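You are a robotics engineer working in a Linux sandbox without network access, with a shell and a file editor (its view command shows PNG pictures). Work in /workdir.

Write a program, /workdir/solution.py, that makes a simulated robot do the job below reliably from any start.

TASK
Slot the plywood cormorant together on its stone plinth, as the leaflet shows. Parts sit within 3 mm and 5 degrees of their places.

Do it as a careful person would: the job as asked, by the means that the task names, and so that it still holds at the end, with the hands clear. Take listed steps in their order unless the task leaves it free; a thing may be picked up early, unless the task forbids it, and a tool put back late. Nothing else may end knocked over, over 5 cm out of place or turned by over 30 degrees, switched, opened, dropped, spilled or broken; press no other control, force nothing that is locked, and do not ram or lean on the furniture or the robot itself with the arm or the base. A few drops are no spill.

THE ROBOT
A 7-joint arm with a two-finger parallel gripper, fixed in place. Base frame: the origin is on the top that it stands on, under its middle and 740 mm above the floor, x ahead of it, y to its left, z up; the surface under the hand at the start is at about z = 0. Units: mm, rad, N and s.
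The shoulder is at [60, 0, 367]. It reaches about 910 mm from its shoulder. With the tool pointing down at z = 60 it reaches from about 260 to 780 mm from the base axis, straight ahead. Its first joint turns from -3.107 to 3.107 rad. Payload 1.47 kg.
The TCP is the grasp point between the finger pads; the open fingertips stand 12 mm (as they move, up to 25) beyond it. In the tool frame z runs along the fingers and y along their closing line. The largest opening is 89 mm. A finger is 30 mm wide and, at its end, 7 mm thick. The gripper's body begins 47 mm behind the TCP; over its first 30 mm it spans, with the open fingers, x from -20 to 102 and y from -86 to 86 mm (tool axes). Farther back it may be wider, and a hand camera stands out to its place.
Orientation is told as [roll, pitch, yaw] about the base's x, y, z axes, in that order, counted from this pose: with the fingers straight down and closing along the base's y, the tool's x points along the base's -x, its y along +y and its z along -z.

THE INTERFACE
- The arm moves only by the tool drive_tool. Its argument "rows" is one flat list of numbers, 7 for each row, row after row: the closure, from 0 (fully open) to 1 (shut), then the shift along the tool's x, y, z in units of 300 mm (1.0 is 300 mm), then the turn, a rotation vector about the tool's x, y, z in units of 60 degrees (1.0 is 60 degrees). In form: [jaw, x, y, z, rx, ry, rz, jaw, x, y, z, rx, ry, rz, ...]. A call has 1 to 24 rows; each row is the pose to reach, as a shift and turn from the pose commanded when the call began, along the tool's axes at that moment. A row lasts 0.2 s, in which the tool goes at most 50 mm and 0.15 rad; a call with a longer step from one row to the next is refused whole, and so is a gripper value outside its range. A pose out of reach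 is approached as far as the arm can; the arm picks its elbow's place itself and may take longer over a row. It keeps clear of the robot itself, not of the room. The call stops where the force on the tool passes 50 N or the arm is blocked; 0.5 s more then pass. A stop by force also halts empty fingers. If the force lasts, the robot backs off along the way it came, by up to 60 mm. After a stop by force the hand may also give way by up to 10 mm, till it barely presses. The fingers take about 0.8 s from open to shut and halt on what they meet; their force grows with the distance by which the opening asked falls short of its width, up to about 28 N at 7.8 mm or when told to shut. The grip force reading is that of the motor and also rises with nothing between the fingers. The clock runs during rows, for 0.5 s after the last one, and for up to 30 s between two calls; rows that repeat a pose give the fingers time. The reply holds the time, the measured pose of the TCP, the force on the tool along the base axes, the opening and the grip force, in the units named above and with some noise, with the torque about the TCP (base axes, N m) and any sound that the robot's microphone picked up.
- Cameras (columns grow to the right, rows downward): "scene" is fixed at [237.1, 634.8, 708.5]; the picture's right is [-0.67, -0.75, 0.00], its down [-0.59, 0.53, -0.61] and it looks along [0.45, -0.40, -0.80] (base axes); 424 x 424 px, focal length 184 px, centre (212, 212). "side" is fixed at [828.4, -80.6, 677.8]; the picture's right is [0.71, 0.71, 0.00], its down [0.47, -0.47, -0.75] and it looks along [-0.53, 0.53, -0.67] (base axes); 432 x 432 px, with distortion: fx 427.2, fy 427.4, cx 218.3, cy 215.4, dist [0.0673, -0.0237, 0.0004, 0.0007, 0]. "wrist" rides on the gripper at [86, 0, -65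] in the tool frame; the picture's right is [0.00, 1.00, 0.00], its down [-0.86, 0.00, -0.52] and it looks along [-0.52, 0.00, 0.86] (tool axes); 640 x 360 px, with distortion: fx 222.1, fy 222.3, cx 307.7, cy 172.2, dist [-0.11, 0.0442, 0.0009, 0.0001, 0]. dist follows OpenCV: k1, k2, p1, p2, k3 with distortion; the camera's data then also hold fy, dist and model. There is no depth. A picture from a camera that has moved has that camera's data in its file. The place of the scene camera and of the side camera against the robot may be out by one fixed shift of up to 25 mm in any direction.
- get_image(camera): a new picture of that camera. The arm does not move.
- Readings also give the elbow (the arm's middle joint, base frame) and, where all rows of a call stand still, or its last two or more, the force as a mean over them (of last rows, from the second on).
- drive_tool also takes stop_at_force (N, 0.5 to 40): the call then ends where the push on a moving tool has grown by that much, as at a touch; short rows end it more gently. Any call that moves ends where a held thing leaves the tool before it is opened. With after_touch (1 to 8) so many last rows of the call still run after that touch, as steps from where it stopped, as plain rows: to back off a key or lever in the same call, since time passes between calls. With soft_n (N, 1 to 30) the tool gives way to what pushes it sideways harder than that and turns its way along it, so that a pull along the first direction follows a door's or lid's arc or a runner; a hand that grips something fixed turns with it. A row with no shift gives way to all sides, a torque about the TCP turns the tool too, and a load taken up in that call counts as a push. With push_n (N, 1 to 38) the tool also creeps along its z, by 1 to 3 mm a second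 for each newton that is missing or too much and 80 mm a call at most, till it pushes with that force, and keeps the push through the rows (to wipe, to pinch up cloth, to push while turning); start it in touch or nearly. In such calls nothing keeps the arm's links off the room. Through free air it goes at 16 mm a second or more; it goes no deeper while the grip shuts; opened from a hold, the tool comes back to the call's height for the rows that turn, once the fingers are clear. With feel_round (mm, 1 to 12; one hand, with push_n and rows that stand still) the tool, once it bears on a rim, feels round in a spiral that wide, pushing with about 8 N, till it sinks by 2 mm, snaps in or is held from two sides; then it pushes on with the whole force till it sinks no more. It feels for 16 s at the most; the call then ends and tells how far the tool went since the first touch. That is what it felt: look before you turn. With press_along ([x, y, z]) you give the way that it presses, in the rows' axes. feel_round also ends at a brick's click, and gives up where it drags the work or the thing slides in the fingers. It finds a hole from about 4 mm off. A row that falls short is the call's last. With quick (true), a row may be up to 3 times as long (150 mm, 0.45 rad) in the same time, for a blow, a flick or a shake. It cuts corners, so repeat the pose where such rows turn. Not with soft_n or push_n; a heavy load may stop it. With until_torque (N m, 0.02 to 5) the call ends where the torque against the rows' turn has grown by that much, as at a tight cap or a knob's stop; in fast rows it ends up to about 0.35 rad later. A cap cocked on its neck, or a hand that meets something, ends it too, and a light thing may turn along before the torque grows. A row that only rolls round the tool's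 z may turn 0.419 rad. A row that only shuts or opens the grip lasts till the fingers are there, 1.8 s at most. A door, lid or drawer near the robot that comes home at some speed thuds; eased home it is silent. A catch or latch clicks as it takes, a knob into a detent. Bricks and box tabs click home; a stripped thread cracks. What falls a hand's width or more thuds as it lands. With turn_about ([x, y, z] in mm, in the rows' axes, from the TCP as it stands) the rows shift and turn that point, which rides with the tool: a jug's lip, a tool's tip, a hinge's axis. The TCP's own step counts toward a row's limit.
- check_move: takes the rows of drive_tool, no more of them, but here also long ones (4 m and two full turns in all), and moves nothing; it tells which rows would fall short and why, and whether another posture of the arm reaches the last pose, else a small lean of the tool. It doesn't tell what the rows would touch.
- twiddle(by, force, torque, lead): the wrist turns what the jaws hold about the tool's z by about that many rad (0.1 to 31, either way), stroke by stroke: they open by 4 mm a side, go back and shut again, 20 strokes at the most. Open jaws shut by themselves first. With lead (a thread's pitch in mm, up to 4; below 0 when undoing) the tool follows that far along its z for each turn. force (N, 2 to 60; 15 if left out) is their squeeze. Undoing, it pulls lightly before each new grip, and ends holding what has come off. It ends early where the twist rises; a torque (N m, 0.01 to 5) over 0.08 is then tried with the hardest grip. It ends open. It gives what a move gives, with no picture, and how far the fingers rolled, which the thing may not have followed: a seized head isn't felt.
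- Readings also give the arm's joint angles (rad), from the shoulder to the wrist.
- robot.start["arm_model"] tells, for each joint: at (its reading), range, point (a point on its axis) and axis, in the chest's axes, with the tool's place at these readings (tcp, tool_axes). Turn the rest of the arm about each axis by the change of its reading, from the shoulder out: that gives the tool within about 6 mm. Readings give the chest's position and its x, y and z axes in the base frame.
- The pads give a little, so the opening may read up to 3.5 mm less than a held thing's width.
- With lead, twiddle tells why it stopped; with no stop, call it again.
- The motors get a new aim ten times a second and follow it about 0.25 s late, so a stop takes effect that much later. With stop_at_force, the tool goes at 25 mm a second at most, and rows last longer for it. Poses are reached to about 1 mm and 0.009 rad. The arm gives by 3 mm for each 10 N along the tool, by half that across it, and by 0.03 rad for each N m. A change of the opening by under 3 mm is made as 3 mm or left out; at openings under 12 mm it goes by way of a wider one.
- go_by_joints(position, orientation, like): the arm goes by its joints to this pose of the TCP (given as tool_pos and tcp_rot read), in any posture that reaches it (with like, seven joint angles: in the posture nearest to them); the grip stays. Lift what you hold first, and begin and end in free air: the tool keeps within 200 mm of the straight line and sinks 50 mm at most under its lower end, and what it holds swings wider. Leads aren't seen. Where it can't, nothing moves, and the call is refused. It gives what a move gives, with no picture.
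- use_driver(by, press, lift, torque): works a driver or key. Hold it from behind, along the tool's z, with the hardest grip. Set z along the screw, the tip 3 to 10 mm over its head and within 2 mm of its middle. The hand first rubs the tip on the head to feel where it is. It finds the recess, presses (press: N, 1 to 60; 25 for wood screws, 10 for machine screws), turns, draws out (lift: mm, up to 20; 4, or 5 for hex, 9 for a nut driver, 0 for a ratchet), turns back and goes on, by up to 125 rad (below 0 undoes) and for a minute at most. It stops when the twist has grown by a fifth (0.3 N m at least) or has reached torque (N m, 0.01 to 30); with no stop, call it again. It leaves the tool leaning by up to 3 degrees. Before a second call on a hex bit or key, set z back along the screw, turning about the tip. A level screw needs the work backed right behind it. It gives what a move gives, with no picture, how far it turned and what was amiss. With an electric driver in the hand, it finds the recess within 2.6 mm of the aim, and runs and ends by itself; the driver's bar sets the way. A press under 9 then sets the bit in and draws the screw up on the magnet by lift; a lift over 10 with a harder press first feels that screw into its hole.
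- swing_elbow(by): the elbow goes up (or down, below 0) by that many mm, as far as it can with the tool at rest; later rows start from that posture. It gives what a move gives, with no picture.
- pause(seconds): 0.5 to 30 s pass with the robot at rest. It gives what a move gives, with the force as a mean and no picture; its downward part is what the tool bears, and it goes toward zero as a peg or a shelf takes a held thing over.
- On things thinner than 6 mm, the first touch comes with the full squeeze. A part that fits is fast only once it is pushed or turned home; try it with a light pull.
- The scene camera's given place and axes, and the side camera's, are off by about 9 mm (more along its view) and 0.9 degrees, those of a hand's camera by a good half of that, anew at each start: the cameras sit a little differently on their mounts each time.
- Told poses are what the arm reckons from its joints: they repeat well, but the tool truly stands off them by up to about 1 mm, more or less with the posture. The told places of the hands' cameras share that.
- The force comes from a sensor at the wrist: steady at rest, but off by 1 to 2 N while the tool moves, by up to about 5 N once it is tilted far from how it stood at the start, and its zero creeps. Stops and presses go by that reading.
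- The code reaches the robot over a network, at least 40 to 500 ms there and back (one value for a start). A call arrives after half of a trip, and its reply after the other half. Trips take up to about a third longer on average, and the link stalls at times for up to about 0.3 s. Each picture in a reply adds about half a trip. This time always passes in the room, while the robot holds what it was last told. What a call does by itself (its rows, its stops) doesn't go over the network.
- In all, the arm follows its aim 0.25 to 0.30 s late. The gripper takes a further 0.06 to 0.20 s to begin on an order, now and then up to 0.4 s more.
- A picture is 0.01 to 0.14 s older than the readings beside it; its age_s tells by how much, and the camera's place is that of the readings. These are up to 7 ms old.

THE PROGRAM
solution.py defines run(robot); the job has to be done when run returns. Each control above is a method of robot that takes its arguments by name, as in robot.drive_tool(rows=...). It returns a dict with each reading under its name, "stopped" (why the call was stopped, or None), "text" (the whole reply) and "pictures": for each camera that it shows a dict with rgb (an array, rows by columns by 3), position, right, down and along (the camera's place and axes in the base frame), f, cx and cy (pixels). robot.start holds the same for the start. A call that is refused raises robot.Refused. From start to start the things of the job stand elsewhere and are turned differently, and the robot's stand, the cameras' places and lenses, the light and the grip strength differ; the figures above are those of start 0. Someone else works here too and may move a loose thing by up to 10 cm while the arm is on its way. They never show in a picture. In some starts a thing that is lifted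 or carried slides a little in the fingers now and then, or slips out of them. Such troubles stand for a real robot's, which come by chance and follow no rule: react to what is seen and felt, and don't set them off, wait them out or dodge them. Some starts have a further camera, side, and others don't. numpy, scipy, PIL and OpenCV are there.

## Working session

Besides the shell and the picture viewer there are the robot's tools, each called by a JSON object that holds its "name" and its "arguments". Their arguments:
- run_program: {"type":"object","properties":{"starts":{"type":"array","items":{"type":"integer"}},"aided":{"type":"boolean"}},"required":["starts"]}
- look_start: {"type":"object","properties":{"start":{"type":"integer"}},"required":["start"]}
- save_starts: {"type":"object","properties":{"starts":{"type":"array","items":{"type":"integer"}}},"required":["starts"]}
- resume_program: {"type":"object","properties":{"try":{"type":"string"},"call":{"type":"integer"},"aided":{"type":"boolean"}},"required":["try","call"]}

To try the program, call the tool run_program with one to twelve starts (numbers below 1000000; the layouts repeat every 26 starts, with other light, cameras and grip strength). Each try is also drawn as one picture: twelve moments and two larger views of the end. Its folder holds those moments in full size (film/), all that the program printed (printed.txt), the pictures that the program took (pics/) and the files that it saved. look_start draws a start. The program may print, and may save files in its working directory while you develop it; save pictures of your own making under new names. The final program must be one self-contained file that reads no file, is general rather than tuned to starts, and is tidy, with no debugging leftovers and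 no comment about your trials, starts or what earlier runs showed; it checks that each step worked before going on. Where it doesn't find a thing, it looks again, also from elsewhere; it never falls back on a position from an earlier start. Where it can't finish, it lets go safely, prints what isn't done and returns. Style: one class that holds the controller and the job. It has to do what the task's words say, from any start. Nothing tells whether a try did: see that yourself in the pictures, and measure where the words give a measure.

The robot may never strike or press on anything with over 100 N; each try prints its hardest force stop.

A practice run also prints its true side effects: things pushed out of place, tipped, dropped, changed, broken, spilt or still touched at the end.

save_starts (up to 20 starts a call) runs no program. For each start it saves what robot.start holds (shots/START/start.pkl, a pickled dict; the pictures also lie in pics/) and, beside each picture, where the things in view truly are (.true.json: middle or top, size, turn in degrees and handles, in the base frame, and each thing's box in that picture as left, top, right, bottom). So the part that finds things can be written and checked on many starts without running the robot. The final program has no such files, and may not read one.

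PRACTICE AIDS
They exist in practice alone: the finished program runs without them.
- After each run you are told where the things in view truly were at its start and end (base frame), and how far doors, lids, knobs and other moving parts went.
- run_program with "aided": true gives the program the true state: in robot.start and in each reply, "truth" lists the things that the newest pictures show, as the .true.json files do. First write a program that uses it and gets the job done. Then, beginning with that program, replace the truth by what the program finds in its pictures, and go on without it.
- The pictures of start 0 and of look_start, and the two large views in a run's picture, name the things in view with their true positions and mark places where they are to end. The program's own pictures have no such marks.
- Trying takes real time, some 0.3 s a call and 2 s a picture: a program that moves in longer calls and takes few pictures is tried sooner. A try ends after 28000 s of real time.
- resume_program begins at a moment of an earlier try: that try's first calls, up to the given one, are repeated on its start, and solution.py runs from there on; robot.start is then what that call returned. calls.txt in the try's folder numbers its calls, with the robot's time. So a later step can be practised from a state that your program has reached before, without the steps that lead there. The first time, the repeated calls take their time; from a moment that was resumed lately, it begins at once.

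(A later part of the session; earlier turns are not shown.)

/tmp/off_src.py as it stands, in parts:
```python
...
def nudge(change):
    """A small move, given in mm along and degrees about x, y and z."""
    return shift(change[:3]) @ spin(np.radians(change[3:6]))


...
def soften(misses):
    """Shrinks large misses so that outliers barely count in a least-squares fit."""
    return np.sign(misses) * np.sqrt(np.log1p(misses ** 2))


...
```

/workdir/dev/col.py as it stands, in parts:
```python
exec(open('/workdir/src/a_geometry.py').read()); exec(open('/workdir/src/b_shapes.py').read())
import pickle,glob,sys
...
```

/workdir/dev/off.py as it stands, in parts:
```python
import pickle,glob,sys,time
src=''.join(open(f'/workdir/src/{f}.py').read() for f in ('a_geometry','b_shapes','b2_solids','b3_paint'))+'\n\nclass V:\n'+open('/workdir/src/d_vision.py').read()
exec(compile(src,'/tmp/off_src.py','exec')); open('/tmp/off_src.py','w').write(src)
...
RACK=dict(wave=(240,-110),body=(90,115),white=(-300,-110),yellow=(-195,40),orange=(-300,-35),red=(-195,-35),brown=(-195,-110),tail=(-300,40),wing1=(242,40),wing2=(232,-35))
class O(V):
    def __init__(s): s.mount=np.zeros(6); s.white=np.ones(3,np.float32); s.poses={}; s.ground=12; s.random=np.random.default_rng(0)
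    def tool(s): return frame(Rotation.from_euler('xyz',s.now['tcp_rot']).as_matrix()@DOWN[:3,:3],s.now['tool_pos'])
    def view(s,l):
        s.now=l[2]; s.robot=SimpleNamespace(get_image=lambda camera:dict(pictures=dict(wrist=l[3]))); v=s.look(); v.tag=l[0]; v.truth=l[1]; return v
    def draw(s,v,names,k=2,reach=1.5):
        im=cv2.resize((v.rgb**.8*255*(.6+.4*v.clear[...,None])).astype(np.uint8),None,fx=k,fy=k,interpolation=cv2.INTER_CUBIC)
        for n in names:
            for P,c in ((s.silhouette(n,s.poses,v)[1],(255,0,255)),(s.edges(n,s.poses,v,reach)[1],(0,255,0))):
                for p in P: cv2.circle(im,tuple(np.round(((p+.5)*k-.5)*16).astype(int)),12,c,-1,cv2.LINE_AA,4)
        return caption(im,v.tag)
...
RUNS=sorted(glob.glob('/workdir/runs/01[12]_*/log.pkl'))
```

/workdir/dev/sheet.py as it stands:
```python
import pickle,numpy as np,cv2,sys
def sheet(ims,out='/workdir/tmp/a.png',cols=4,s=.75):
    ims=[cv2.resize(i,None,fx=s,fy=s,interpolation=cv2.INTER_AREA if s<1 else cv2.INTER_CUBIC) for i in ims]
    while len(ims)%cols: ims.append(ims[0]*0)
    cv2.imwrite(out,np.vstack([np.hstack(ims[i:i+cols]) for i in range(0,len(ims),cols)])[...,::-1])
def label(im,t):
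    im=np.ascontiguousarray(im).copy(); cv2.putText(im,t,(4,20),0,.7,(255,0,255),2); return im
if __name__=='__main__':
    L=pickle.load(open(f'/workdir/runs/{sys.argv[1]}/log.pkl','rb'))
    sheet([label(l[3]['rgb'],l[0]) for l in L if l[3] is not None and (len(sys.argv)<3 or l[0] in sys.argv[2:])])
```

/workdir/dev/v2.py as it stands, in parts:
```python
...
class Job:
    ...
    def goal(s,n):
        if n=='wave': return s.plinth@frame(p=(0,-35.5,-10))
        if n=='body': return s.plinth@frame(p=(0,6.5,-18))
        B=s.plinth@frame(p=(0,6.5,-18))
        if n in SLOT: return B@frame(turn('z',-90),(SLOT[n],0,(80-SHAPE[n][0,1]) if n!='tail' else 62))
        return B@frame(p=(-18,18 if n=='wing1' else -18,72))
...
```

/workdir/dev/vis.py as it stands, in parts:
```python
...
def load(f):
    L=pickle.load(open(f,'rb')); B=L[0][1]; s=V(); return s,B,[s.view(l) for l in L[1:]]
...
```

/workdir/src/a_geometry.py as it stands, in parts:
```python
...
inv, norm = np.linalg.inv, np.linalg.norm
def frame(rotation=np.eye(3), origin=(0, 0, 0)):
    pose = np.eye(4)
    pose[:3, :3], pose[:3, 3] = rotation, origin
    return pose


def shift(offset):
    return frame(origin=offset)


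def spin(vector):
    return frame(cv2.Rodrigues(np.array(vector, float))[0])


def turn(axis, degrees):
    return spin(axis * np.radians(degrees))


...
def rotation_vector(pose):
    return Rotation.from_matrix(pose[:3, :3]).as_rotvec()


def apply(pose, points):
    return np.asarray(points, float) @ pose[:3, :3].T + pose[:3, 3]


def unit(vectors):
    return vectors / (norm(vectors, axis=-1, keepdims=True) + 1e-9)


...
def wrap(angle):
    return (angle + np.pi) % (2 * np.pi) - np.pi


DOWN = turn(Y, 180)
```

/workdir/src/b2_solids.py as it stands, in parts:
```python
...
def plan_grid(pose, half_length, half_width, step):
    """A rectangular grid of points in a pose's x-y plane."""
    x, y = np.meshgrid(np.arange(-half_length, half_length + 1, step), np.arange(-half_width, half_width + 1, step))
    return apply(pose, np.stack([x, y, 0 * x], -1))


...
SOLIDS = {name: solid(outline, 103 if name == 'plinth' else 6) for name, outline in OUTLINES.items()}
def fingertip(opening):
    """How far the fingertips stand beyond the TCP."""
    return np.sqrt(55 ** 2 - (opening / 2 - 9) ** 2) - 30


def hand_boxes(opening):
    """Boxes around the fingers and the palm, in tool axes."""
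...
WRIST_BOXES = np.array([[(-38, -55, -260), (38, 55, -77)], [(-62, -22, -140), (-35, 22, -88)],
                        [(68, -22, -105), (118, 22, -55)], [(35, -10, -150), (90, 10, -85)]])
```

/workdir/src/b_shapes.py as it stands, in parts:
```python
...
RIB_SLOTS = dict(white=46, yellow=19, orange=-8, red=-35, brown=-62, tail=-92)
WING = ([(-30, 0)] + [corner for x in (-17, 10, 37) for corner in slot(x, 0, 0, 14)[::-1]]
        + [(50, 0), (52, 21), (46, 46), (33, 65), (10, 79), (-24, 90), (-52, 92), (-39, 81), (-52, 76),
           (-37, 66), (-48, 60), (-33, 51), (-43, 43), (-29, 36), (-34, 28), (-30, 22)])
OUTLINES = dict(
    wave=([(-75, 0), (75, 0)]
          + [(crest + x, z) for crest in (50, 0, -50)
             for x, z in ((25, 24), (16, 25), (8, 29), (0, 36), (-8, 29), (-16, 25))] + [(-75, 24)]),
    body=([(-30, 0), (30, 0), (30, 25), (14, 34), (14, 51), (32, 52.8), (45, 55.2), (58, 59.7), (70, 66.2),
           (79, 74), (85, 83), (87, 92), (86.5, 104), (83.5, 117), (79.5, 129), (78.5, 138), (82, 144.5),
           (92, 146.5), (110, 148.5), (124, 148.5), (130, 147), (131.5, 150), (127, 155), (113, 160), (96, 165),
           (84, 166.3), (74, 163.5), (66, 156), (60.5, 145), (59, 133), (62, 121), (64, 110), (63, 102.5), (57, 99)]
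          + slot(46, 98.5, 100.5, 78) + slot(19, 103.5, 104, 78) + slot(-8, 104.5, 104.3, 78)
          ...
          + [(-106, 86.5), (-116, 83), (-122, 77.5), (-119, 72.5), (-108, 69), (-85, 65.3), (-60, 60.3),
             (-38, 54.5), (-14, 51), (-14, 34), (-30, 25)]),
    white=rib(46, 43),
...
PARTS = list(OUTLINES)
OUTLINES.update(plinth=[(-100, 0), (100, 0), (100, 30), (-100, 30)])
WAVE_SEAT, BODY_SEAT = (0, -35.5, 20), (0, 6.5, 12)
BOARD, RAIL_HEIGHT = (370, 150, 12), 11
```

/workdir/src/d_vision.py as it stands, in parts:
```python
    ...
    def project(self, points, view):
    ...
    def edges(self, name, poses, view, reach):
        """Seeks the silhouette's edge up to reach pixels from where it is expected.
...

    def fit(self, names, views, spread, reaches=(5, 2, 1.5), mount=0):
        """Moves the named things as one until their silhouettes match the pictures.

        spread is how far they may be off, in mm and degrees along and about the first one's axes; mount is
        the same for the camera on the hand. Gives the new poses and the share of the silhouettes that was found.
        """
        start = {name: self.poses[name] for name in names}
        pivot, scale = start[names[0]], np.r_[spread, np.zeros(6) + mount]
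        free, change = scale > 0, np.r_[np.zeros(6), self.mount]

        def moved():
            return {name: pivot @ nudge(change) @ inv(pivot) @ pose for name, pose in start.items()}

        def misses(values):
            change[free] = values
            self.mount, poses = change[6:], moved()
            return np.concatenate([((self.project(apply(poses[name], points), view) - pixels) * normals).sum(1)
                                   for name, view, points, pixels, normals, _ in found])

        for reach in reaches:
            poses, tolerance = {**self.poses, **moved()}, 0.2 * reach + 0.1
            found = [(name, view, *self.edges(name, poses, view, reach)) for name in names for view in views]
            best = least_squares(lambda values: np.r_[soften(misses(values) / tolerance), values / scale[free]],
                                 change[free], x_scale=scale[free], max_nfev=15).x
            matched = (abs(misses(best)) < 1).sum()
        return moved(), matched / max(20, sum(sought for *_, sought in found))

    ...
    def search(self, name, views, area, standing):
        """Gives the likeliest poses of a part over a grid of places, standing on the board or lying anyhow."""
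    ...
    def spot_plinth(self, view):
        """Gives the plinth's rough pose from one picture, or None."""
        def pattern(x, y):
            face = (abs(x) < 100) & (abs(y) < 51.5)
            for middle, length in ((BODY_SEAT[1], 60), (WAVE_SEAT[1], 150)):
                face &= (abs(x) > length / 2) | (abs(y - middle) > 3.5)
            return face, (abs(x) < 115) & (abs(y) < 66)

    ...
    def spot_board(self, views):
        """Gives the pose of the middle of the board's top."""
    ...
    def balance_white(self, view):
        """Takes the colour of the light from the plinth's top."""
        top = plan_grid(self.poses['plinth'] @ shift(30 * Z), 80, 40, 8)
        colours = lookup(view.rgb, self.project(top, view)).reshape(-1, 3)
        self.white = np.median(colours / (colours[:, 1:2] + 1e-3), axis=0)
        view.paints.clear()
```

```bash
cd /workdir && python - <<'E'
import re
p='src/b_shapes.py'; s=open(p).read()
s=s.replace("(30, 0), (30, 25), (14, 34)","(30, 0), (30, 23.5), (14, 33)").replace("(-14, 34), (-30, 25)","(-14, 33), (-30, 23.5)").replace("(59, 133)","(60, 133)")
s=s.replace("(46, 46)","(47, 46)").replace("""(-39, 81), (-52, 76),
           (-37, 66), (-48, 60), (-33, 51), (-43, 43), (-29, 36)""","""(-39, 81.5), (-52, 76.5),
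           (-37, 66.5), (-48, 60.5), (-33, 51.5), (-43, 43.5), (-29, 36.5)""")
s=s[:s.index("WAVE_SEAT, BODY_SEAT")]
s+='''BOARD, RAIL_HEIGHT = (370, 150, 12), 11


def joint(base, seat, entry, play, hold):
    """How a part joins its base.

    seat is its pose on the base, entry the height over that at which they first meet, play the height
    from which it slides home by itself, and hold the place (x, z) on its faces for the fingertips.
    """
    return SimpleNamespace(base=base, seat=seat, entry=entry, play=play, hold=hold)


def rib_seat(name, height):
    return shift((RIB_SLOTS[name], 0, height)) @ turn(Z, -90)


JOINTS = dict(
    wave=joint('plinth', shift((0, -35.5, 20)), 10, 5, (0, 20)),
    body=joint('plinth', shift((0, 6.5, 12)), 18, 9, (5, 78)),
    white=joint('body', rib_seat('white', 58.5), 43, 12, (20, 13.5)),
    yellow=joint('body', rib_seat('yellow', 54), 51, 19, (0, 37)),
    orange=joint('body', rib_seat('orange', 52), 53, 19, (0, 41)),
    red=joint('body', rib_seat('red', 55), 48, 19, (0, 35)),
    brown=joint('body', rib_seat('brown', 61.5), 35, 14, (0, 25)),
    tail=joint('body', rib_seat('tail', 62), 29, 8, (0, 33)),
    wing1=joint('orange', inv(rib_seat('orange', 52)) @ shift((-18, 18, 72)), 33, 7, (-8, 54)),
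    wing2=joint('orange', inv(rib_seat('orange', 52)) @ shift((-18, -18, 72)), 33, 7, (-8, 54)),
)
'''
open(p,'w').write(s)
p='src/d_vision.py'; s=open(p).read()
s=s.replace("""            for middle, length in ((BODY_SEAT[1], 60), (WAVE_SEAT[1], 150)):
                face &= (abs(x) > length / 2) | (abs(y - middle) > 3.5)""","""            for name, length in (('body', 60), ('wave', 150)):
                face &= (abs(x) > length / 2) | (abs(y - JOINTS[name].seat[1, 3]) > 3.5)""")
s=s.replace("def fit(self, names, views, spread, reaches=(5, 2, 1.5), mount=0):","def fit(self, names, views, spread, reaches=(5, 2, 1.5), pivot=None, mount=0):")
s=s.replace("""        spread is how far they may be off, in mm and degrees along and about the first one's axes; mount is
        the same for the camera on the hand. Gives the new poses and the share of the silhouettes that was found.""","""        spread is how far they may be off, in mm and degrees along and about the axes of the pivot (or of the
        first thing); mount is the same for the camera on the hand. Gives the new poses and the share of the
        silhouettes that was found.""")
s=s.replace("""        pivot, scale = start[names[0]], np.r_[spread, np.zeros(6) + mount]
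""","""        pivot = start[names[0]] if pivot is None else pivot
        scale = np.r_[spread, np.zeros(6) + mount]
""")
open(p,'w').write(s)
p='src/b2_solids.py'; s=open(p).read()
s+='''CAMERA = np.array([86, 0, -65])
STROKE = 89


def box_corners(boxes):
    return np.array([corner for box in boxes for corner in itertools.product(*box.T)])


def box_gap(boxes, points):
    """The least distance from points to boxes, up to 80 mm; below 0 where a point is inside."""
    points = points[((points > boxes.min((0, 1)) - 80) & (points < boxes.max((0, 1)) + 80)).all(1)]
    beyond = np.maximum(boxes[:, :1] - points, points - boxes[:, 1:])
    return (norm(np.maximum(beyond, 0), axis=2) + np.minimum(beyond.max(2), 0)).min(initial=80)


def path(start, end, step, long_way=False):
    """Poses along a straight line, with yaw and tilt changing evenly; long_way yaws the other way round."""
    def split(pose):
        upright = pose @ DOWN
        yaw = np.arctan2(upright[1, 0] - upright[0, 1], upright[0, 0] + upright[1, 1])
        return np.r_[pose[:3, 3], yaw, rotation_vector(spin(-yaw * Z) @ upright)]

    first, change = split(start), split(end) - split(start)
    change[3] = wrap(change[3])
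    change[3] -= long_way * np.copysign(2 * np.pi, change[3])
    count = int(np.ceil(max(norm(change[:3]) / step, norm(change[3:]) / 0.13, 1)))
    return [shift(at[:3]) @ spin(at[3] * Z) @ spin(at[4:]) @ DOWN
            for at in np.linspace(first, first + change, count + 1)[1:]]


def viewpoint(target, distance, yaw, pitch=0, roll=0, slant=0.3):
    """The tool's pose from which its camera sees a point at that slant from the fingers' direction."""
    attitude = turn(Z, yaw) @ turn(X, 180) @ turn(Y, pitch) @ turn(X, roll)
    return shift(target) @ attitude @ shift(-distance * unit(Z - slant * X) - CAMERA)
'''
open(p,'w').write(s)
p='src/a_geometry.py'; s=open(p).read()
s=s.replace('''def unit(vectors):''','''def heading(pose):
    return np.degrees(np.arctan2(pose[1, 0], pose[0, 0]))


def difference(first, second):
    """The distance in mm and the angle in degrees between two poses."""
    return norm(first[:3, 3] - second[:3, 3]), np.degrees(norm(rotation_vector(inv(first) @ second)))


def unit(vectors):''')
open(p,'w').write(s)
E
cat > src/c_motion.py <<'E'


class Cormorant:
    """Controls the arm and builds the cormorant. A step that fails raises RuntimeError and is tried anew."""

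    def __init__(self, robot):
        self.robot, self.now = robot, robot.start
        self.arm = {key: np.array(value, float) for key, value in self.now['arm_model'].items()}
        self.chest = frame(np.array(self.now['chest axes']).T, self.now['chest position'])
        self.opening = STROKE
        self.held = self.grip = None
        self.mount, self.white = np.zeros(6), np.ones(3, np.float32)
        self.ground, self.headroom = BOARD[2], 180
        self.board, self.walls = None, []
        self.poses, self.racks, self.built = {}, {}, []
        self.random = np.random.default_rng(0)

    # ---- the arm ----

    def tool(self):
        return frame(Rotation.from_euler('xyz', self.now['tcp_rot']).as_matrix(), self.now['tool_pos']) @ DOWN

    def forward(self, joints):
        """The tool's pose at these joint angles, with each joint's axis and a point on it."""
        pose, axes, points = self.chest, [], []
        for axis, point, angle in zip(self.arm['axis'], self.arm['point'], joints - self.arm['at']):
            axes.append(pose[:3, :3] @ axis)
            points.append(apply(pose, point))
            pose = pose @ shift(point) @ spin(axis * angle) @ shift(-point)
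        return pose @ frame(self.arm['tool_axes'].T, self.arm['tcp']), np.array(axes), np.array(points)

    def solve(self, goal, joints=None):
        """Joint angles for a pose, or None: those nearest to the given ones, or else with the elbow straight up."""
        fresh = joints is None
        if fresh:
            azimuth = np.arctan2(goal[1, 3], goal[0, 3] - 60)
            joints = (azimuth, 0.5, 0, 1.8, 0, 0.84, wrap(azimuth - np.radians(heading(goal))))
        joints, (low, high) = np.array(joints, float), self.arm['range'].T
        for _ in range(20):
            pose, axes, points = self.forward(joints)
            error = np.r_[goal[:3, 3] - pose[:3, 3], 300 * rotation_vector(goal @ inv(pose))]
            if norm(error) < 1:
                joints[6] = wrap(joints[6]) if fresh else joints[6]
                return joints if np.all((joints > low + 0.1) & (joints < high - 0.1)) else None
            jacobian = np.vstack([np.cross(axes, pose[:3, 3] - points).T, 300 * axes.T])
            jacobian[:, 2] *= not fresh
            step = jacobian.T @ np.linalg.solve(jacobian @ jacobian.T + 100 * np.eye(6), error)
            joints += step * min(1, 0.6 / abs(step).max())
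        return None

    def drive(self, poses, **options):
        """Sends the tool through the poses. Tells whether it got to the last."""
        for first in range(0, len(poses), 23):
            batch = poses[first:first + 23]
            steps = inv(self.tool()) @ np.array(batch + batch[-1:])
            rows = [(1 - self.opening / STROKE, *step[:3, 3] / 300, *rotation_vector(step) * 3 / np.pi)
                    for step in steps]
            self.now = self.robot.drive_tool(rows=np.ravel(rows).tolist(), **options)
            if self.held:
                self.poses[self.held] = self.tool() @ inv(self.grip)
                if self.now['width'] < 3 or 'left the tool' in (self.now['stopped'] or ''):
                    name, self.held = self.held, None
                    del self.poses[name]
                    raise RuntimeError(f'the {name} part slipped out of the fingers')
            if self.now['stopped'] or difference(self.tool(), batch[-1])[0] > 4:
                return False
        return True

    def follow(self, poses, **options):
        if not self.drive(poses, **options):
            raise RuntimeError(f'the arm stopped short ({self.now["stopped"]})')

    def move(self, goal, step=30, **options):
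        self.follow(path(self.tool(), goal, step), **options)

    def settle(self, goal):
        """Moves to a pose and corrects until the readings agree with it."""
        for _ in range(4):
            distance, angle = difference(self.tool(), goal)
            if distance < 0.5 and angle < 0.3:
                return
            self.move(goal, 15)

    def set_fingers(self, opening):
        self.opening = opening
        self.follow([self.tool()] * 2)

    def unwind(self, goal):
        """Goes to a pose in free air by the joints, ending with the elbow straight up."""
        joints = self.solve(goal)
        if joints is not None:
            angles = Rotation.from_matrix((goal @ DOWN)[:3, :3]).as_euler('xyz')
            self.now = self.robot.go_by_joints(position=goal[:3, 3].tolist(), orientation=angles.tolist(),
                                               like=joints.tolist())

    # ---- keeping clear ----

    def obstacles(self, without=None):
        """Points on all that is known to stand about: parts, plinth, rails and the leaflet."""
        clouds = [apply(pose, SOLIDS[name].cloud) for name, pose in self.poses.items() if name != without]
        if 'plinth' in self.poses:
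            clouds.append(plan_grid(self.poses['plinth'] @ shift(30 * Z), 100, 50, 5))
        for name, rack in self.racks.items():
            half_length = np.ptp([x for x, z in OUTLINES[name] if z < 25]) / 2
            clouds.append(plan_grid(rack @ shift(RAIL_HEIGHT * Z), max(half_length, 35), 12, 4))
        clouds += [plan_grid(wall @ turn(X, 79) @ shift(140 * Y), 400, 140, 20) for wall in self.walls]
        return np.vstack([np.empty((0, 3))] + [cloud.reshape(-1, 3) for cloud in clouds])

    def clearance(self, tool, opening, obstacles, loaded=False):
        """The room around the hand at a pose, and around what it holds if loaded."""
        solids = [(tool, np.vstack([hand_boxes(opening), WRIST_BOXES]))]
        if loaded:
            solids.append((tool @ inv(self.grip), SOLIDS[self.held].box[None]))
        return min(min(box_gap(boxes, apply(inv(pose), obstacles)),
                       apply(pose, box_corners(boxes))[:, 2].min() - self.ground - self.headroom)
                   for pose, boxes in solids)

    def route(self, goal):
        """The lowest way up, across and down to a pose that is clear and within reach, or None."""
        start, obstacles, opening = self.tool(), self.obstacles(self.held), max(self.opening, self.now['width'])

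        def clear(poses):
            return all(self.clearance(pose, opening, obstacles, bool(self.held)) > 15 for pose in poses)

        def within_reach(poses):
            joints = self.now['joint angles']
            for pose in poses:
                joints = self.solve(pose, joints)
                if joints is None:
                    return False
            return True

        if self.solve(goal) is None:
            return None
        for rise, inset, long_way in itertools.product(range(0, 300, 25), (1, 0.85), (False, True)):
            height = max(start[2, 3], goal[2, 3]) + rise
            first, last = (frame(pose[:3, :3], (*pose[:2, 3] * inset, height)) for pose in (start, goal))
            up, across, down = path(start, first, 30), path(first, last, 30, long_way), path(last, goal, 30)
            if clear([first] + across if inset == 1 else up + across + down) and within_reach(up + across + down):
                return up + across + down
        return None

    def travel(self, goal):
        """Takes the hand to a pose, if there is a way. Tells whether there was."""
        poses = self.route(goal)
        if poses:
            self.follow(poses)
        return bool(poses)

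    def rest_elbow(self):
        """Brings the elbow back up when it has wandered sideways."""
        if abs(self.now['joint angles'][2]) > 0.5:
            pose = self.tool()
            if self.travel(frame(pose[:3, :3], (*pose[:2, 3] * min(1, 550 / norm(pose[:2, 3])), 340))):
                self.unwind(self.tool())
E
cat > src/e_job.py <<'E'

    # ---- finding things ----

    def tour(self, poses):
        """Takes a picture from each of the poses that can be reached."""
        self.opening = STROKE
        for pose in poses:
            if self.travel(pose):
                yield self.look()

    def find_plinth(self):
        """Looks over the table from high up until the plinth shows. Gives that picture."""
        self.opening = STROKE
        for azimuth, pitch in itertools.product((25, -20, 70), (-25, -5)):
            self.drive(path(self.tool(), shift((410 - self.tool()[2, 3]) * Z) @ self.tool(), 30))
            self.unwind(shift(60 * X) @ turn(Z, azimuth) @ shift((400, 0, 430)) @ turn(Y, pitch) @ turn(X, 180))
            view = self.look()
            pose = self.spot_plinth(view)
            if pose is not None:
                self.poses.update(self.carried(self.stack('plinth'), pose) if self.built else dict(plinth=pose))
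                return view
        raise RuntimeError('the plinth is not to be seen')

    def survey(self):
        """Finds the plinth, calibrates the camera on it, and finds the board and all loose parts."""
        self.headroom = 180
        views = [self.find_plinth()]
        plinth = self.poses['plinth']
        middle = plinth if self.board is None else self.board
        around = []
        if self.board is None:
            self.balance_white(views[0])
            self.walls = [plinth @ turn(Z, side) @ shift(195 * Y) for side in (0, 180)]
            azimuth = np.degrees(np.arctan2(plinth[1, 3], plinth[0, 3] - 60))
            around = [viewpoint(apply(plinth, 30 * Z), distance, azimuth + yaw, pitch, roll)
                      for distance, yaw, pitch, roll in ((320, 135, 0, 0), (300, 90, 10, 20), (290, 45, -20, 0),
                                                         (310, -45, 0, -20), (290, -90, -20, 0), (310, -135, 10, 0))]
        views += self.tour(around)
        for x, y in ((-180, -80), (180, -80), (180, 80), (-180, 80)):
            self.rest_elbow()
            over = [middle @ shift((x * inset, y, 260)) @ turn(Z, yaw * np.sign(y)) @ turn(X, 180)
                    for inset in (1, 0.5) for yaw in (90, -90)]
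            views += itertools.islice(self.tour(over), 1)
        poses, support = self.fit(['plinth'], views, (10, 10, 3, 0, 0, 5), (10, 6, 3, 1.5),
                                  mount=np.array((6, 6, 6, 1, 1, 1)) * bool(around))
        if support < 0.6:
            raise RuntimeError('the plinth could not be measured')
        self.poses.update(self.carried(self.stack('plinth'), poses['plinth']))
        self.ground, self.board = poses['plinth'][2, 3], self.spot_board(views)
        for name in PARTS:
            if name not in self.built:
                self.seek(name, views)
        if around and 'body' in self.poses:
            behind = apply(inv(self.board), self.poses['body'][:3, 3])[1] > 0
            self.walls = [self.board @ turn(Z, 0 if behind else 180) @ shift((BOARD[1] + 10) * Y)]
        self.headroom = 0 if 'body' in self.poses else 180

    def seek(self, name, views):
        """Finds a loose part in the pictures, or forgets its pose."""
        if name in self.poses and self.measure(name, views):
            return
        for standing in (True, False):
            self.poses.pop(name, None)
            area = plan_grid(self.board, *np.add(BOARD[:2], 0 if standing else 150), 4)
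            for _, self.poses[name] in self.search(name, views, area, standing)[:3]:
                if self.measure(name, views):
                    return
        self.poses.pop(name, None)

    def measure(self, name, views):
        """Corrects the pose of a loose part from pictures. Tells whether they show it there."""
        pose, centre = self.poses[name], shift(SOLIDS[name].centre)
        free, support = self.fit([name], views, (4, 4, 4, 5, 5, 5), pivot=pose @ centre)
        if pose[2, 2] > 0.97 and abs(pose[2, 3] - self.ground) < 4:
            self.poses[name] = shift((*pose[:2, 3], self.ground)) @ turn(Z, heading(pose))
            upright, upright_support = self.fit([name], views, (5, 5, 0, 0, 0, 5))
            if upright_support > max(0.4, support - 0.08):
                self.poses[name] = self.racks[name] = upright[name]
                return True
        self.poses[name] = free[name] if support > 0.4 else pose
        return support > 0.4

    def close_looks(self, name):
        """Takes pictures of a thing from nearby, one after another from different sides."""
        pose, obstacles = self.poses[name], self.obstacles()
        target = apply(pose, SOLIDS[name].centre)
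        yaws = list(heading(pose) + np.arange(45, 360, 90))
        while yaws:
            yaw = min(yaws, key=lambda yaw: abs(wrap(np.radians(yaw - heading(self.tool())))))
            yaws.remove(yaw)
            poses = (viewpoint(target, distance, yaw, slant=0.7) for distance in range(190, 350, 30))
            roomy = (pose for pose in poses if self.clearance(pose, STROKE, obstacles) > 20)
            yield from itertools.islice(self.tour(roomy), 1)

    def locate(self, name):
        """Measures a loose part from nearby; searches the table if it is not where it was."""
        for _ in range(2):
            views = []
            for view in self.close_looks(name) if name in self.poses else ():
                views.append(view)
                if len(views) > 1 and self.measure(name, views):
                    return
            self.survey()
        raise RuntimeError(f'the {name} part was not found')

    # ---- the sculpture ----

    def stack(self, base):
        """A thing and all that has been built onto it."""
        return [base] + [name for part in self.built if JOINTS[part].base == base for name in self.stack(part)]

    def carried(self, names, pose):
        """The poses of things when the first goes to that pose and the rest go along."""
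        return {name: pose @ inv(self.poses[names[0]]) @ self.poses[name] for name in names}

    def seat(self, name):
        return self.poses[JOINTS[name].base] @ JOINTS[name].seat

    def measure_sculpture(self, views):
        """Corrects the sculpture's place, and its lean in the joints. Tells whether the pictures show it there."""
        poses, support = self.fit(self.stack('plinth'), views, (3, 3, 0, 0, 0, 2))
        if support < 0.35:
            return False
        self.poses.update(poses)
        if 'body' in self.built:
            self.poses.update(self.fit(self.stack('body'), views, (0.5, 0.3, 0, 1, 0, 0.3), (3, 1.5))[0])
        return True

    def misfit(self, name, pose):
        """How far a part at that pose is from its seat: mm at its middle, and degrees."""
        centre = shift(SOLIDS[name].centre)
        return min((difference(self.seat(name) @ flip @ centre, pose @ centre) for flip in flips(name)),
                   key=lambda misfit: misfit[1])

    def inspect(self, name):
        """Tells whether a part is seen to sit in its seat, and counts it as built if so."""
        views = []
        for view in self.close_looks(name):
            views.append(view)
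            if len(views) > 1 and self.measure_sculpture(views):
                self.poses[name] = self.seat(name)
                poses, support = self.fit([name], views, (2, 2, 3, 2, 2, 2),
                                          pivot=self.seat(name) @ shift(SOLIDS[name].centre))
                distance, angle = self.misfit(name, poses[name])
                if support > 0.4 and distance < 2.5 and angle < 4.5:
                    self.built.append(name)
                    return True
        return False

    # ---- handling ----

    def strain(self, poses):
        """A cost for nearing the wrist's or the elbow's limit at these poses; infinite if one is out of reach."""
        postures = [self.solve(pose) for pose in poses]
        if any(joints is None for joints in postures):
            return np.inf
        elbow, wrist = np.array(postures)[:, [3, 6]].T
        return 10 * max(0, 0.7 - elbow.min()) + 8 * max(0, abs(wrist).max() - 2.5) + 0.5 * np.ptp(wrist)

    def plan(self, name, grips, seats, play):
        """The best way to take a part to one of the seats, or None. It may be let go up to play above the seat."""
        best, around, others = None, self.obstacles(), self.obstacles(name)
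        for (cost, grip, opening), (index, seat) in itertools.product(grips, enumerate(seats)):
            pick, place = self.poses[name] @ grip, seat @ grip
            if max(pick[2, 2], place[2, 2]) > -0.5 or best and cost > best.cost:
                continue
            rise = next((rise for rise in np.arange(0, play + 0.1, 0.5)
                         if self.clearance(shift(rise * Z) @ place, opening, others) > 1.8), None)
            if rise is None:
                continue
            stations = [shift(height * Z) @ place for height in (rise + 5, 30, 50, 70, 95)]
            gap = min([self.clearance(pose, opening, others) for pose in stations]
                      + [self.clearance(pick @ shift(-back * Z), opening, around) for back in (0, 20, 45)])
            if gap < 0.5:
                continue
            cost += 2 * max(0, 5 - gap) + 0.3 * rise + self.strain([pick, shift(50 * Z) @ pick, place, stations[3]])
            if cost < (best.cost if best else np.inf):
                best = SimpleNamespace(cost=cost, grip=grip, opening=opening, index=index, rise=rise)
        return best

    def pick(self, name, way):
        """Takes a part and lifts it clear."""
        pose = self.poses[name] @ way.grip
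        self.opening = way.opening
        if not self.travel(pose @ shift(-45 * Z)):
            raise RuntimeError(f'there is no way to the {name} part')
        self.settle(pose @ shift(-28 * Z))
        self.move(pose, 5, stop_at_force=6)
        self.set_fingers(0)
        if self.now['width'] < 3:
            raise RuntimeError(f'the fingers missed the {name} part')
        error = inv(self.tool()) @ pose
        self.held, self.grip = name, way.grip @ shift(-error[:3, 3] * (1, 0, 1))
        self.move(shift(45 * Z) @ self.tool(), 8)

    def release(self, opening):
        """Lets go and draws the fingers back."""
        self.held = None
        self.set_fingers(opening)
        self.move(self.tool() @ shift(-45 * Z), 12)

    def measure_grip(self, view):
        """Corrects for the held part's having slid in the fingers."""
        poses, _ = self.fit([self.held], [view], (0.3, 0, 3, 0, 1, 0), (10, 3, 1.5), pivot=self.tool())
        self.poses.update(poses)
        self.grip = inv(poses[self.held]) @ self.tool()

    def insert(self, way, seat, entry, play):
        """Lowers the held part into a slot and lets go; where it meets the rim, tries a little to each side.

        seat(view) gives the pose in which the part is to end.
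        """
        above = shift((entry + 12) * Z)
        if not self.travel(above @ seat(None) @ self.grip):
            raise RuntimeError(f'there is no way to carry the {self.held} part')
        for x, y in ((0, 0), (0, 0), (0, 1), (0, -1), (1.3, 0), (-1.3, 0), (1, 1), (-1, -1), (1, -1), (-1, 1)):
            view = self.look()
            self.measure_grip(view)
            home = seat(view) @ shift((x, y, 0)) @ self.grip
            self.settle(shift((entry + 5) * Z) @ home)
            floor = max(home[2, 3] - 2, (seat(None) @ way.grip)[2, 3] + way.rise if way.rise else -np.inf)
            self.drive(path(self.tool(), shift((floor - home[2, 3]) * Z) @ home, 1.8), stop_at_force=4)
            if self.tool()[2, 3] - home[2, 3] < play + 1:
                self.release(way.opening)
                return
            self.move(above @ home, 8)
        raise RuntimeError(f'the {self.held} part does not go in')

    def fit_in(self, name, way):
        """Slots the held part into the sculpture."""
        def seat(view):
            if view and not self.measure_sculpture([view]):
                raise RuntimeError('the sculpture is not where it was')
            return self.seat(name) @ flips(name)[way.index]

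        self.insert(way, seat, JOINTS[name].entry, JOINTS[name].play)

    def put_back(self):
        """Frees the hand: a held part goes back to its rack, or down onto the board."""
        name = self.held
        if name:
            self.drive(path(self.tool(), shift(30 * Z) @ self.tool(), 8))
            way = SimpleNamespace(grip=self.grip, opening=self.now['width'] + 10, rise=0)
            self.insert(way, lambda view: self.racks[name], RAIL_HEIGHT, 6)
        else:
            self.set_fingers(min(self.now['width'] + 10, STROKE))
            self.drive(path(self.tool(), self.tool() @ shift(-30 * Z), 12))

    # ---- the job ----

    def install(self, name):
        """One attempt at bringing a part to its seat."""
        self.rest_elbow()
        self.locate(name)
        seats = [self.seat(name) @ flip for flip in flips(name)]
        way = self.plan(name, face_grips(name), seats, JOINTS[name].play)
        if not way:
            raise RuntimeError(f'the {name} part cannot be taken')
        self.pick(name, way)
        self.fit_in(name, way)
        if not self.inspect(name):
            raise RuntimeError(f'the {name} part does not sit in its place')

    def build(self):
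        setbacks = 0
        while len(self.built) < len(PARTS) and setbacks < 4:
            try:
                if self.board is None:
                    self.survey()
                self.install(next(name for name in PARTS if name not in self.built))
            except (RuntimeError, self.robot.Refused) as setback:
                print(f'Setback: {setback}.')
                setbacks += 1
                self.put_back()
        self.opening = STROKE
        self.travel(shift(100 * Z) @ self.tool())
        missing = [name for name in PARTS if name not in self.built]
        print(f'Not done: {", ".join(missing)}.' if missing else 'The cormorant is complete.')


def run(robot):
    Cormorant(robot).build()
E
cat > src/b4_grips.py <<'E'


def flips(name):
    """The turns that leave a part looking the same."""
    return [turn(Z, 0), turn(Z, 180)] if name in RIB_SLOTS or name == 'wave' else [turn(Z, 0)]


def face_grips(name):
    """Ways to take a part by its faces from above: a cost, the tool's pose in the part's frame, the opening."""
    x, z = JOINTS[name].hold
    for lean, side, flip in itertools.product((0, -8, 8, -16, 16, -24, 24, -32, 32), (0, 180), flips(name)[:1 + (x != 0)]):
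        tips = shift((x, 0, z + 15 * abs(np.sin(np.radians(lean)))))
        yield 0.2 * abs(lean), flip @ tips @ turn(Y, lean) @ turn(Z, side) @ DOWN @ shift(-fingertip(6) * Z), 16
E
cat > dev/build.py <<'E'
"""python dev/build.py [harness]  -> solution.py"""
import sys,glob
src=''.join(open(f).read() for f in sorted(glob.glob('/workdir/src/*.py'),key=lambda f:f.replace('b_shapes','b1')))
for h in sys.argv[1:]: src+='\n\n'+open(f'/workdir/dev/{h}.py').read()
open('/workdir/solution.py','w').write(src); compile(src,'solution.py','exec'); print(src.count('\n'),'lines')
E
cat > dev/h.py <<'E'
import pickle,time,traceback
np.set_printoptions(precision=1,suppress=True,linewidth=200)
def six(T): return np.r_[T[:3,3],np.degrees(rotation_vector(T))]
class Dev(Cormorant):
    log=[]; tag=''; truth=[]; full=[]
    def say(s,*a):
        s.full.append('%.0f '%s.now['t']+' '.join(str(x) for x in a))
    def look(s):
        r=s.robot; got=[]
        s.robot=SimpleNamespace(get_image=lambda camera:(got.append(r.get_image(camera=camera)),got[0])[1])
        try: v=super().look()
        finally: s.robot=r
        d=got[0]; s.truth=d.get('truth') or []; s.watch(); v.n=len(s.log)
        st=dict(poses={k:p.copy() for k,p in s.poses.items()},racks=dict(s.racks),built=list(s.built),held=s.held,grip=s.grip,mount=s.mount.copy(),white=s.white,ground=s.ground,board=s.board,walls=s.walls,headroom=s.headroom)
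        s.log.append((s.tag,s.truth,{k:x for k,x in s.now.items() if k not in('pictures','truth')},dict(d['pictures']['wrist']),st)); return v
    last={}
    def watch(s):
        for t in s.truth:
            if 'size' not in t or 'centre' not in t: continue
            if t['name'] in('stone plinth','sculpture board'):
                o=s.last.get(t['name'])
                if o and norm(np.subtract(o['centre'],t['centre']))>2.5: s.say('MOVED',t['name'],o['centre'],t['centre'],o['yaw'],t['yaw']); print(s.full[-1])
                s.last[t['name']]=t
    def off(s,n,T=None):
        T=s.poses[n] if T is None else T; b=SOLIDS[n].box; c=apply(T,b.mean(0)); z=b[1]-b[0]
        ts=[t for t in s.now.get('truth') or s.truth if 'size' in t and 'centre' in t and abs(t['size'][0]-z[0])<1.6 and abs(t['size'][2]-z[2])<.9]
        P=s.last.get('stone plinth')
        if not ts or not P: return '?'
        t=min(ts,key=lambda t:norm(t['centre']-c)); d=P['centre']-apply(s.poses['plinth'],15*Z)
        return '%s tilt %s'%(T[:3,:3].T@(t['centre']-c-d),t['tilt'])
    def fit(s,names,views,spread,*a,**k):
        p,sup=super().fit(names,views,spread,*a,**k); n=names[0]; c=shift(SOLIDS[n].centre)
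        s.say('   fit',n,len(names),[v.n for v in views] if len(views)<5 else len(views),six(inv(s.poses[n]@c)@p[n]@c),'%.2f'%sup); return p,sup
    def survey(s):
        s.tag='survey'; s.say('survey'); super().survey(); s.say('mount',s.mount,'ground %.1f'%s.ground,'missing',[n for n in PARTS if n not in s.poses])
    def locate(s,n):
        s.tag='loc_'+n; super().locate(n); s.say('located',n,s.off(n))
    def inspect(s,n):
        s.tag='insp_'+n; ok=super().inspect(n); s.say('INSPECT',n,ok,s.off(n,s.seat(n))); return ok
    def plan(s,n,*a,**k):
        t=time.process_time(); w=super().plan(n,*a,**k); s.say('plan',n,w and 'cost %.1f rise %.1f %s'%(w.cost,w.rise,six(w.grip@DOWN)),'cpu %.1f'%(time.process_time()-t)); return w
    def pick(s,n,w):
        s.tag='pick_'+n; super().pick(n,w); s.tag='held_'+n; s.say('picked',n,s.now['width'],s.off(n))
    def measure_grip(s,*a):
        o=s.off(s.held); super().measure_grip(*a); s.say('grip',o,'->',s.off(s.held))
    def drive(s,poses,**k):
        try: ok=super().drive(poses,**k)
        finally:
            if s.now.get('sound'): s.say('sound',s.now['sound'])
        if k.get('stop_at_force') and s.held:
            h=six(inv(s.seat(s.held))@s.poses[s.held])[2]; s.say('down',ok,'h %.1f'%h,s.now['ft_force'],s.off(s.held))
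            if JOINTS[s.held].play+1<h: s.jams.append('%s %.0f'%(s.held,h))
        elif not ok: s.say('STOP',s.now['stopped'],s.now['ft_force'],six(inv(s.tool())@poses[-1]),s.now['joint angles'])
        return ok
    jams=[]
    def unwind(s,g): s.say('unwind',s.now['joint angles'][2]); super().unwind(g)
    def route(s,g):
        r=super().route(g)
        if r is None: s.say('no route',g[:3,3],s.solve(g) is not None)
        return r
def run(robot):
    j=Dev(robot); t=time.time()
    try: j.build()
    except Exception: traceback.print_exc()
    finally:
        print('t',j.now['t'],'pics',len(j.log),'real %.0f cpu %.0f'%(time.time()-t,time.process_time()),'jams',j.jams)
        open('full.txt','w').write('\n'.join(j.full)+'\n'); pickle.dump(j.log,open('log.pkl','wb'))
E
sed -i 's/^src=.*/src="".join(open(f"\/workdir\/src\/{f}.py").read() for f in ("a_geometry","b_shapes","b2_solids","b3_paint","b4_grips","c_motion","d_vision","e_job"))/; s/^class O(V):/class O(Cormorant):/' dev/off.py
python dev/build.py h
```

```text
1034 lines
```

{"name": "run_program", "arguments": {"starts": [1], "aided": true}}

```text
start 1: the program ran to its end; ended at 340 s after 159 calls; force stops 0; side effects: none; picture: runs/013_start1/film.png
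truly, at the start (base frame, mm): cormorant body section middle [235.0, 265.0, 95.0], turned -180.0 degrees; plywood rib middle [525.0, 490.0, 31.0], turned 180.0 degrees; plywood rib middle [525.0, 415.0, 37.0], turned 180.0 degrees; plywood rib middle [630.0, 415.0, 40.0], turned 180.0 degrees; plywood rib middle [525.0, 340.0, 38.0], turned 180.0 degrees; plywood rib middle [630.0, 490.0, 33.0], turned -180.0 degrees; tail fan middle [630.0, 340.0, 38.0], turned 180.0 degrees; plywood wing middle [98.0, 415.0, 58.0], turned 180.0 degrees; plywood wing middle [88.0, 340.0, 58.0], turned 180.0 degrees; plywood wave middle [90.0, 490.0, 30.0], turned -180.0 degrees; cormorant leaflet middle [392.0, 39.0, 133.0], turned -161.0 degrees; sculpture board middle [330.0, 380.0, 12.0], turned 180.0 degrees; stone plinth middle [330.0, 416.0, 27.0], turned 180.0 degrees
truly, at the end (base frame, mm): cormorant body section middle [326.0, 410.0, 107.0], turned 180.0 degrees; plywood rib middle [525.0, 490.0, 31.0], turned -180.0 degrees; plywood rib middle [525.0, 415.0, 37.0], turned -180.0 degrees; plywood rib middle [630.0, 415.0, 40.0], turned -180.0 degrees; plywood rib middle [525.0, 340.0, 38.0], turned -180.0 degrees; plywood rib middle [630.0, 490.0, 33.0], turned -180.0 degrees; tail fan middle [630.0, 340.0, 38.0], turned -180.0 degrees; plywood wing middle [98.0, 415.0, 58.0], turned -180.0 degrees; plywood wing middle [88.0, 340.0, 58.0], turned -180.0 degrees; plywood wave middle [330.0, 452.0, 50.0], turned 180.0 degrees; stone plinth middle [330.0, 416.0, 27.0], turned -180.0 degrees; sculpture board middle [330.0, 380.0, 12.0], turned -180.0 degrees
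Setback: the plinth could not be measured.
Setback: the plinth could not be measured.
Setback: the plinth could not be measured.
Setback: the plinth could not be measured.
Not done: white, yellow, orange, red, brown, tail, wing1, wing2.
t 340.3 pics 43 real 380 cpu 27 jams ['wave 8', 'body 12']
```

```bash
cd /workdir && cat runs/013_start1/full.txt | cut -c1-170 | head -90
```

```text
0 survey
2 unwind -0.71
34 unwind -0.986
50 unwind 0.559
64    fit plinth 1 11 [ 2.7 17.3 -1.2  0.   0.  -0.1] 0.95
64    fit wave 1 11 [-0.  -1.1  0.5  1.9 -0.   0. ] 0.93
64    fit wave 1 11 [-0.3 -1.5  0.   0.   0.  -0. ] 0.92
64    fit body 1 11 [-0.3  0.9  0.1 -0.   0.2  0.4] 0.67
64    fit body 1 11 [-0.3  0.9  0.   0.   0.   0.3] 0.68
64    fit white 1 11 [-0.8 -3.1  0.7  0.5  6.5  0.8] 0.81
64    fit white 1 11 [-0.7 -3.2  0.   0.   0.   1. ] 0.83
64    fit yellow 1 11 [ 0.1 -2.3  0.4 -0.4  0.1  2.9] 0.75
64    fit yellow 1 11 [ 0.  -2.2  0.   0.   0.   3. ] 0.74
64    fit orange 1 11 [-0.7  0.5  0.3  0.5  0.8 -3.9] 0.73
64    fit orange 1 11 [-0.7  0.4  0.   0.   0.  -3.9] 0.75
64    fit red 1 11 [ 0.4 -1.4  0.4 -0.1 -0.1 -1.2] 0.82
64    fit red 1 11 [ 0.4 -1.4  0.   0.   0.  -1.3] 0.83
64    fit brown 1 11 [ 0.3  1.5  0.4  0.5 -4.8 -2.2] 0.79
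64    fit brown 1 11 [ 0.7  1.4  0.   0.   0.  -2.3] 0.78
64    fit tail 1 11 [ 1.2 -1.7  1.1 -0.   0.4 -2.2] 0.89
64    fit tail 1 11 [ 0.9 -1.6  0.   0.   0.  -2.2] 0.85
64    fit wing1 1 11 [ 1.4  0.8 -0.3 -0.   0.3  0.3] 0.79
64    fit wing1 1 11 [ 1.2  0.8 -0.   0.   0.   0.3] 0.78
64    fit wing2 1 11 [ 0.7  0.2 -0.3 -0.8  0.3  0. ] 0.64
64    fit wing2 1 11 [ 0.6  0.5  0.   0.   0.  -0.2] 0.65
64 mount [ 5.7  2.3  3.6 -0.8  0.5  0.2] ground 10.8 missing []
90    fit wave 1 [11, 12] [ 0.1 -0.3  1.3  0.  -0.3 -0.1] 1.00
90    fit wave 1 [11, 12] [0.  0.4 0.  0.  0.  0. ] 0.96
90 located wave [ 0.6 -0.4  0. ] tilt 0
90 plan wave cost 0.2 rise 0.0 [  0.   -0.   44.7   0.   -0.  180. ] cpu 0.2
111 picked wave 6.0 [0.4 1.  0.3] tilt 0
114    fit wave 1 [13] [-0.9  0.   0.5  0.   0.9  0. ] 0.70
114 grip [0.8 0.5 0.5] tilt 0 -> [1.5 0.5 0. ] tilt 0
114    fit plinth 1 [13] [2.1 0.6 0.  0.  0.  0.1] 0.82
121 down False h 7.8 [1.4, 0.6, -0.7] [-1.5  0.  -0.8] tilt 0
122    fit wave 1 [14] [ 0.6  0.  -2.6 -0.  -1.1  0. ] 0.78
122 grip [-1.  -0.7 -0.6] tilt 0 -> [-1.4 -0.7  2. ] tilt 0
122    fit plinth 1 [14] [-1.1 -0.4  0.   0.   0.  -0. ] 1.00
130 down True h -1.6 [-0.4, 0.3, 0.6] [0.  0.3 1.6] tilt 0
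140    fit plinth 1 [15, 16] [-0.4  0.   0.   0.   0.   0. ] 0.92
140    fit wave 1 [15, 16] [ 0.4 -0.2  0.9  0.3  0.2 -0.2] 0.95
140 INSPECT wave True [ 0.  -0.5  0. ] tilt 0
149    fit body 1 [17, 18] [-0.2 -0.6  1.2 -0.2  0.5  0.1] 0.65
149    fit body 1 [17, 18] [ 0.1  0.   0.   0.   0.  -0.2] 0.64
149 located body [-0.1 -0.4 -0.2] tilt 0
149 plan body cost 0.0 rise 0.0 [  5.    0.  102.7   0.   -0.    0. ] cpu 0.1
164 picked body 6.0 [-0.4 -0.  -0.4] tilt 0
167    fit body 1 [19] [ 0.7 -0.  -6.9  0.  -1.2 -0. ] 0.74
167 grip [-0.4 -0.5 -5.6] tilt 0 -> [-0.9 -0.5  1.5] tilt 0
167    fit plinth 2 [19] [ 0.  -0.5  0.   0.   0.  -0. ] 0.95
174 down False h 12.0 [-0.5, 0.8, -1.1] [-1.1 -0.8  1.9] tilt 1
176    fit body 1 [20] [-0.8 -0.   3.5  0.   1.1 -0. ] 0.83
176 grip [-0.6 -0.6  2. ] tilt 1 -> [ 0.1 -0.6 -1.6] tilt 1
176    fit plinth 2 [20] [-0.3  0.   0.   0.   0.  -0. ] 0.97
182 down False h 1.9 [0.0, -0.1, -0.1] [-0.9 -0.4 -2.1] tilt 0
193    fit plinth 2 [21, 22] [ 0.1  0.4  0.   0.   0.  -0.1] 0.91
193    fit body 1 [21, 22] [-0.1 -0.8  1.5 -0.2  0.4  0. ] 0.82
193 INSPECT body True [-0.8 -0.5 -0.2] tilt 0
196 unwind 1.089
198 no route [615.9 506.2 123.5] False
198 no route [603.6 518.3 148. ] False
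198 no route [591.4 530.4 172.6] False
198 no route [579.2 542.5 197.2] False
198 no route [567.  554.6 221.8] False
198 no route [554.7 566.7 246.4] False
198 no route [648.3 506.4 123.5] False
198 no route [660.4 518.6 148. ] False
198 no route [672.5 530.8 172.6] False
198 no route [684.6 543.  197.2] False
198 no route [696.7 555.3 221.8] False
198 no route [708.8 567.5 246.4] False
198 no route [616.  473.7 123.5] False
198 no route [603.9 461.5 148. ] False
198 no route [591.8 449.3 172.6] False
198 no route [579.7 437.1 197.2] False
198 no route [567.6 424.8 221.8] False
198 no route [555.5 412.6 246.4] False
198 no route [648.5 473.9 123.5] False
198 no route [660.7 461.8 148. ] False
198 no route [672.9 449.7 172.6] False
198 no route [685.2 437.6 197.2] False
198 no route [697.4 425.5 221.8] False
198 no route [709.6 413.4 246.4] False
198 survey
200 unwind 0.03
212 unwind 0.766
229    fit plinth 1 5 [ 9.5 -6.5 -0.8  0.   0.   8.9] 0.39
233 no route [708.8 567.5 246.4] False
233 no route [554.7 566.7 246.4] False
233 no route [709.6 413.4 246.4] False
```

```bash
cd /workdir/dev && cat > t7.py <<'E'
from off import *
cal=pickle.load(open('cal.pkl','rb')); rows=[]
for f in RUNS:
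    L=pickle.load(open(f,'rb')); s=O(); s.mount,s.white,P=cal[f]; s.mount=s.mount.copy(); s.ground=P[2,3]; s.poses['plinth']=P; B=L[0][1]
    views=[s.view(l) for l in L[1:]]; c=[v for v in views if v.tag[:3] in('cal','kit','ove')]
    F=[(v,*s.edges('plinth',s.poses,v,2)) for v in c]; m0=s.mount.copy()
    def res(x):
        s.mount=x[:6]; T=P@nudge(np.r_[x[6:9],0,0,x[9]]); out=[]
        for v,p,m,n,_ in F:
            top=p[:,2]>29; q=p*1.; q[:,0]+=np.sign(p[:,0])*(abs(p[:,0])>99.9)*np.where(top,x[10],x[12]); q[:,1]+=np.sign(p[:,1])*(abs(p[:,1])>51.4)*np.where(top,x[11],x[13])
            out.append(((s.project(apply(T,q),v)-m)*n).sum(1))
        return np.r_[soften(np.concatenate(out)/.4),x[10:]/3]
    x=least_squares(res,np.r_[m0,np.zeros(8)]).x
    print(f[18:26],'z %.1f -> %.1f'%(P[2,3],P[2,3]+x[8]),'dmount',x[:6]-m0,'top',x[10:12],'bottom',x[12:], 'nb',sum((p[:,2]<1).sum() for v,p,*_ in F),sum((p[:,2]>29).sum() for v,p,*_ in F))
E
python t7.py; python - <<'E'
import sys; sys.path.insert(0,'/workdir/dev')
from off import *
L=pickle.load(open('/workdir/runs/013_start1/log.pkl','rb')); ims=[]
for i in (13,14,19,15):
    s=O(); s.__dict__.update(L[i+1][4] if i==15 else L[i][4]); v=s.view(L[i]); ims.append(s.draw(v,[n for n in ['plinth',s.held] if n],k=2))
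sheet(ims,cols=2,s=.75)
E
```

```text
start3/l z 12.3 -> 12.3 dmount [ 0.07 -0.28  0.48 -0.03 -0.01  0.  ] top [-0.15 -0.18] bottom [-1.48 -0.36] nb 0 1449
start8/l z 11.4 -> 11.4 dmount [-0.02  0.06 -0.1   0.01  0.01 -0.  ] top [0.15 0.03] bottom [ 0.09 -1.65] nb 0 1508
start0/l z 11.1 -> 10.9 dmount [ 0.02 -0.48  0.68 -0.06 -0.    0.  ] top [-0.14 -0.15] bottom [-1.04 -0.99] nb 0 1448
start11/ z 10.7 -> 10.7 dmount [ 0.03 -0.64  0.66 -0.09 -0.01  0.01] top [-0.34 -0.26] bottom [-1.52 -1.26] nb 0 1449
start15/ z 11.0 -> 10.9 dmount [-0.   -0.97  1.09 -0.13  0.01 -0.01] top [-0.5  -0.26] bottom [-0.72 -1.17] nb 0 1415
start17/ z 11.5 -> 11.6 dmount [ 0.16 -0.67  0.6  -0.09 -0.03 -0.  ] top [-0.34 -0.31] bottom [-1.55 -1.05] nb 0 1386
start21/ z 11.5 -> 11.4 dmount [ 0.   -0.43  0.6  -0.05 -0.    0.  ] top [-0.21 -0.12] bottom [-1.12 -1.11] nb 0 1448
start5/l z 11.2 -> 11.0 dmount [-0.05 -0.79  0.98 -0.09  0.02 -0.01] top [-0.43 -0.22] bottom [-1.28 -1.2 ] nb 0 1515
start6/l z 10.8 -> 10.6 dmount [ 0.03 -0.18  0.28 -0.02 -0.01  0.  ] top [-0.05 -0.02] bottom [-0.84 -0.95] nb 0 1515
start9/l z 11.4 -> 11.1 dmount [ 0.02 -0.63  1.04 -0.07 -0.    0.  ] top [-0.37 -0.17] bottom [-0.72 -1.75] nb 0 1414
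```

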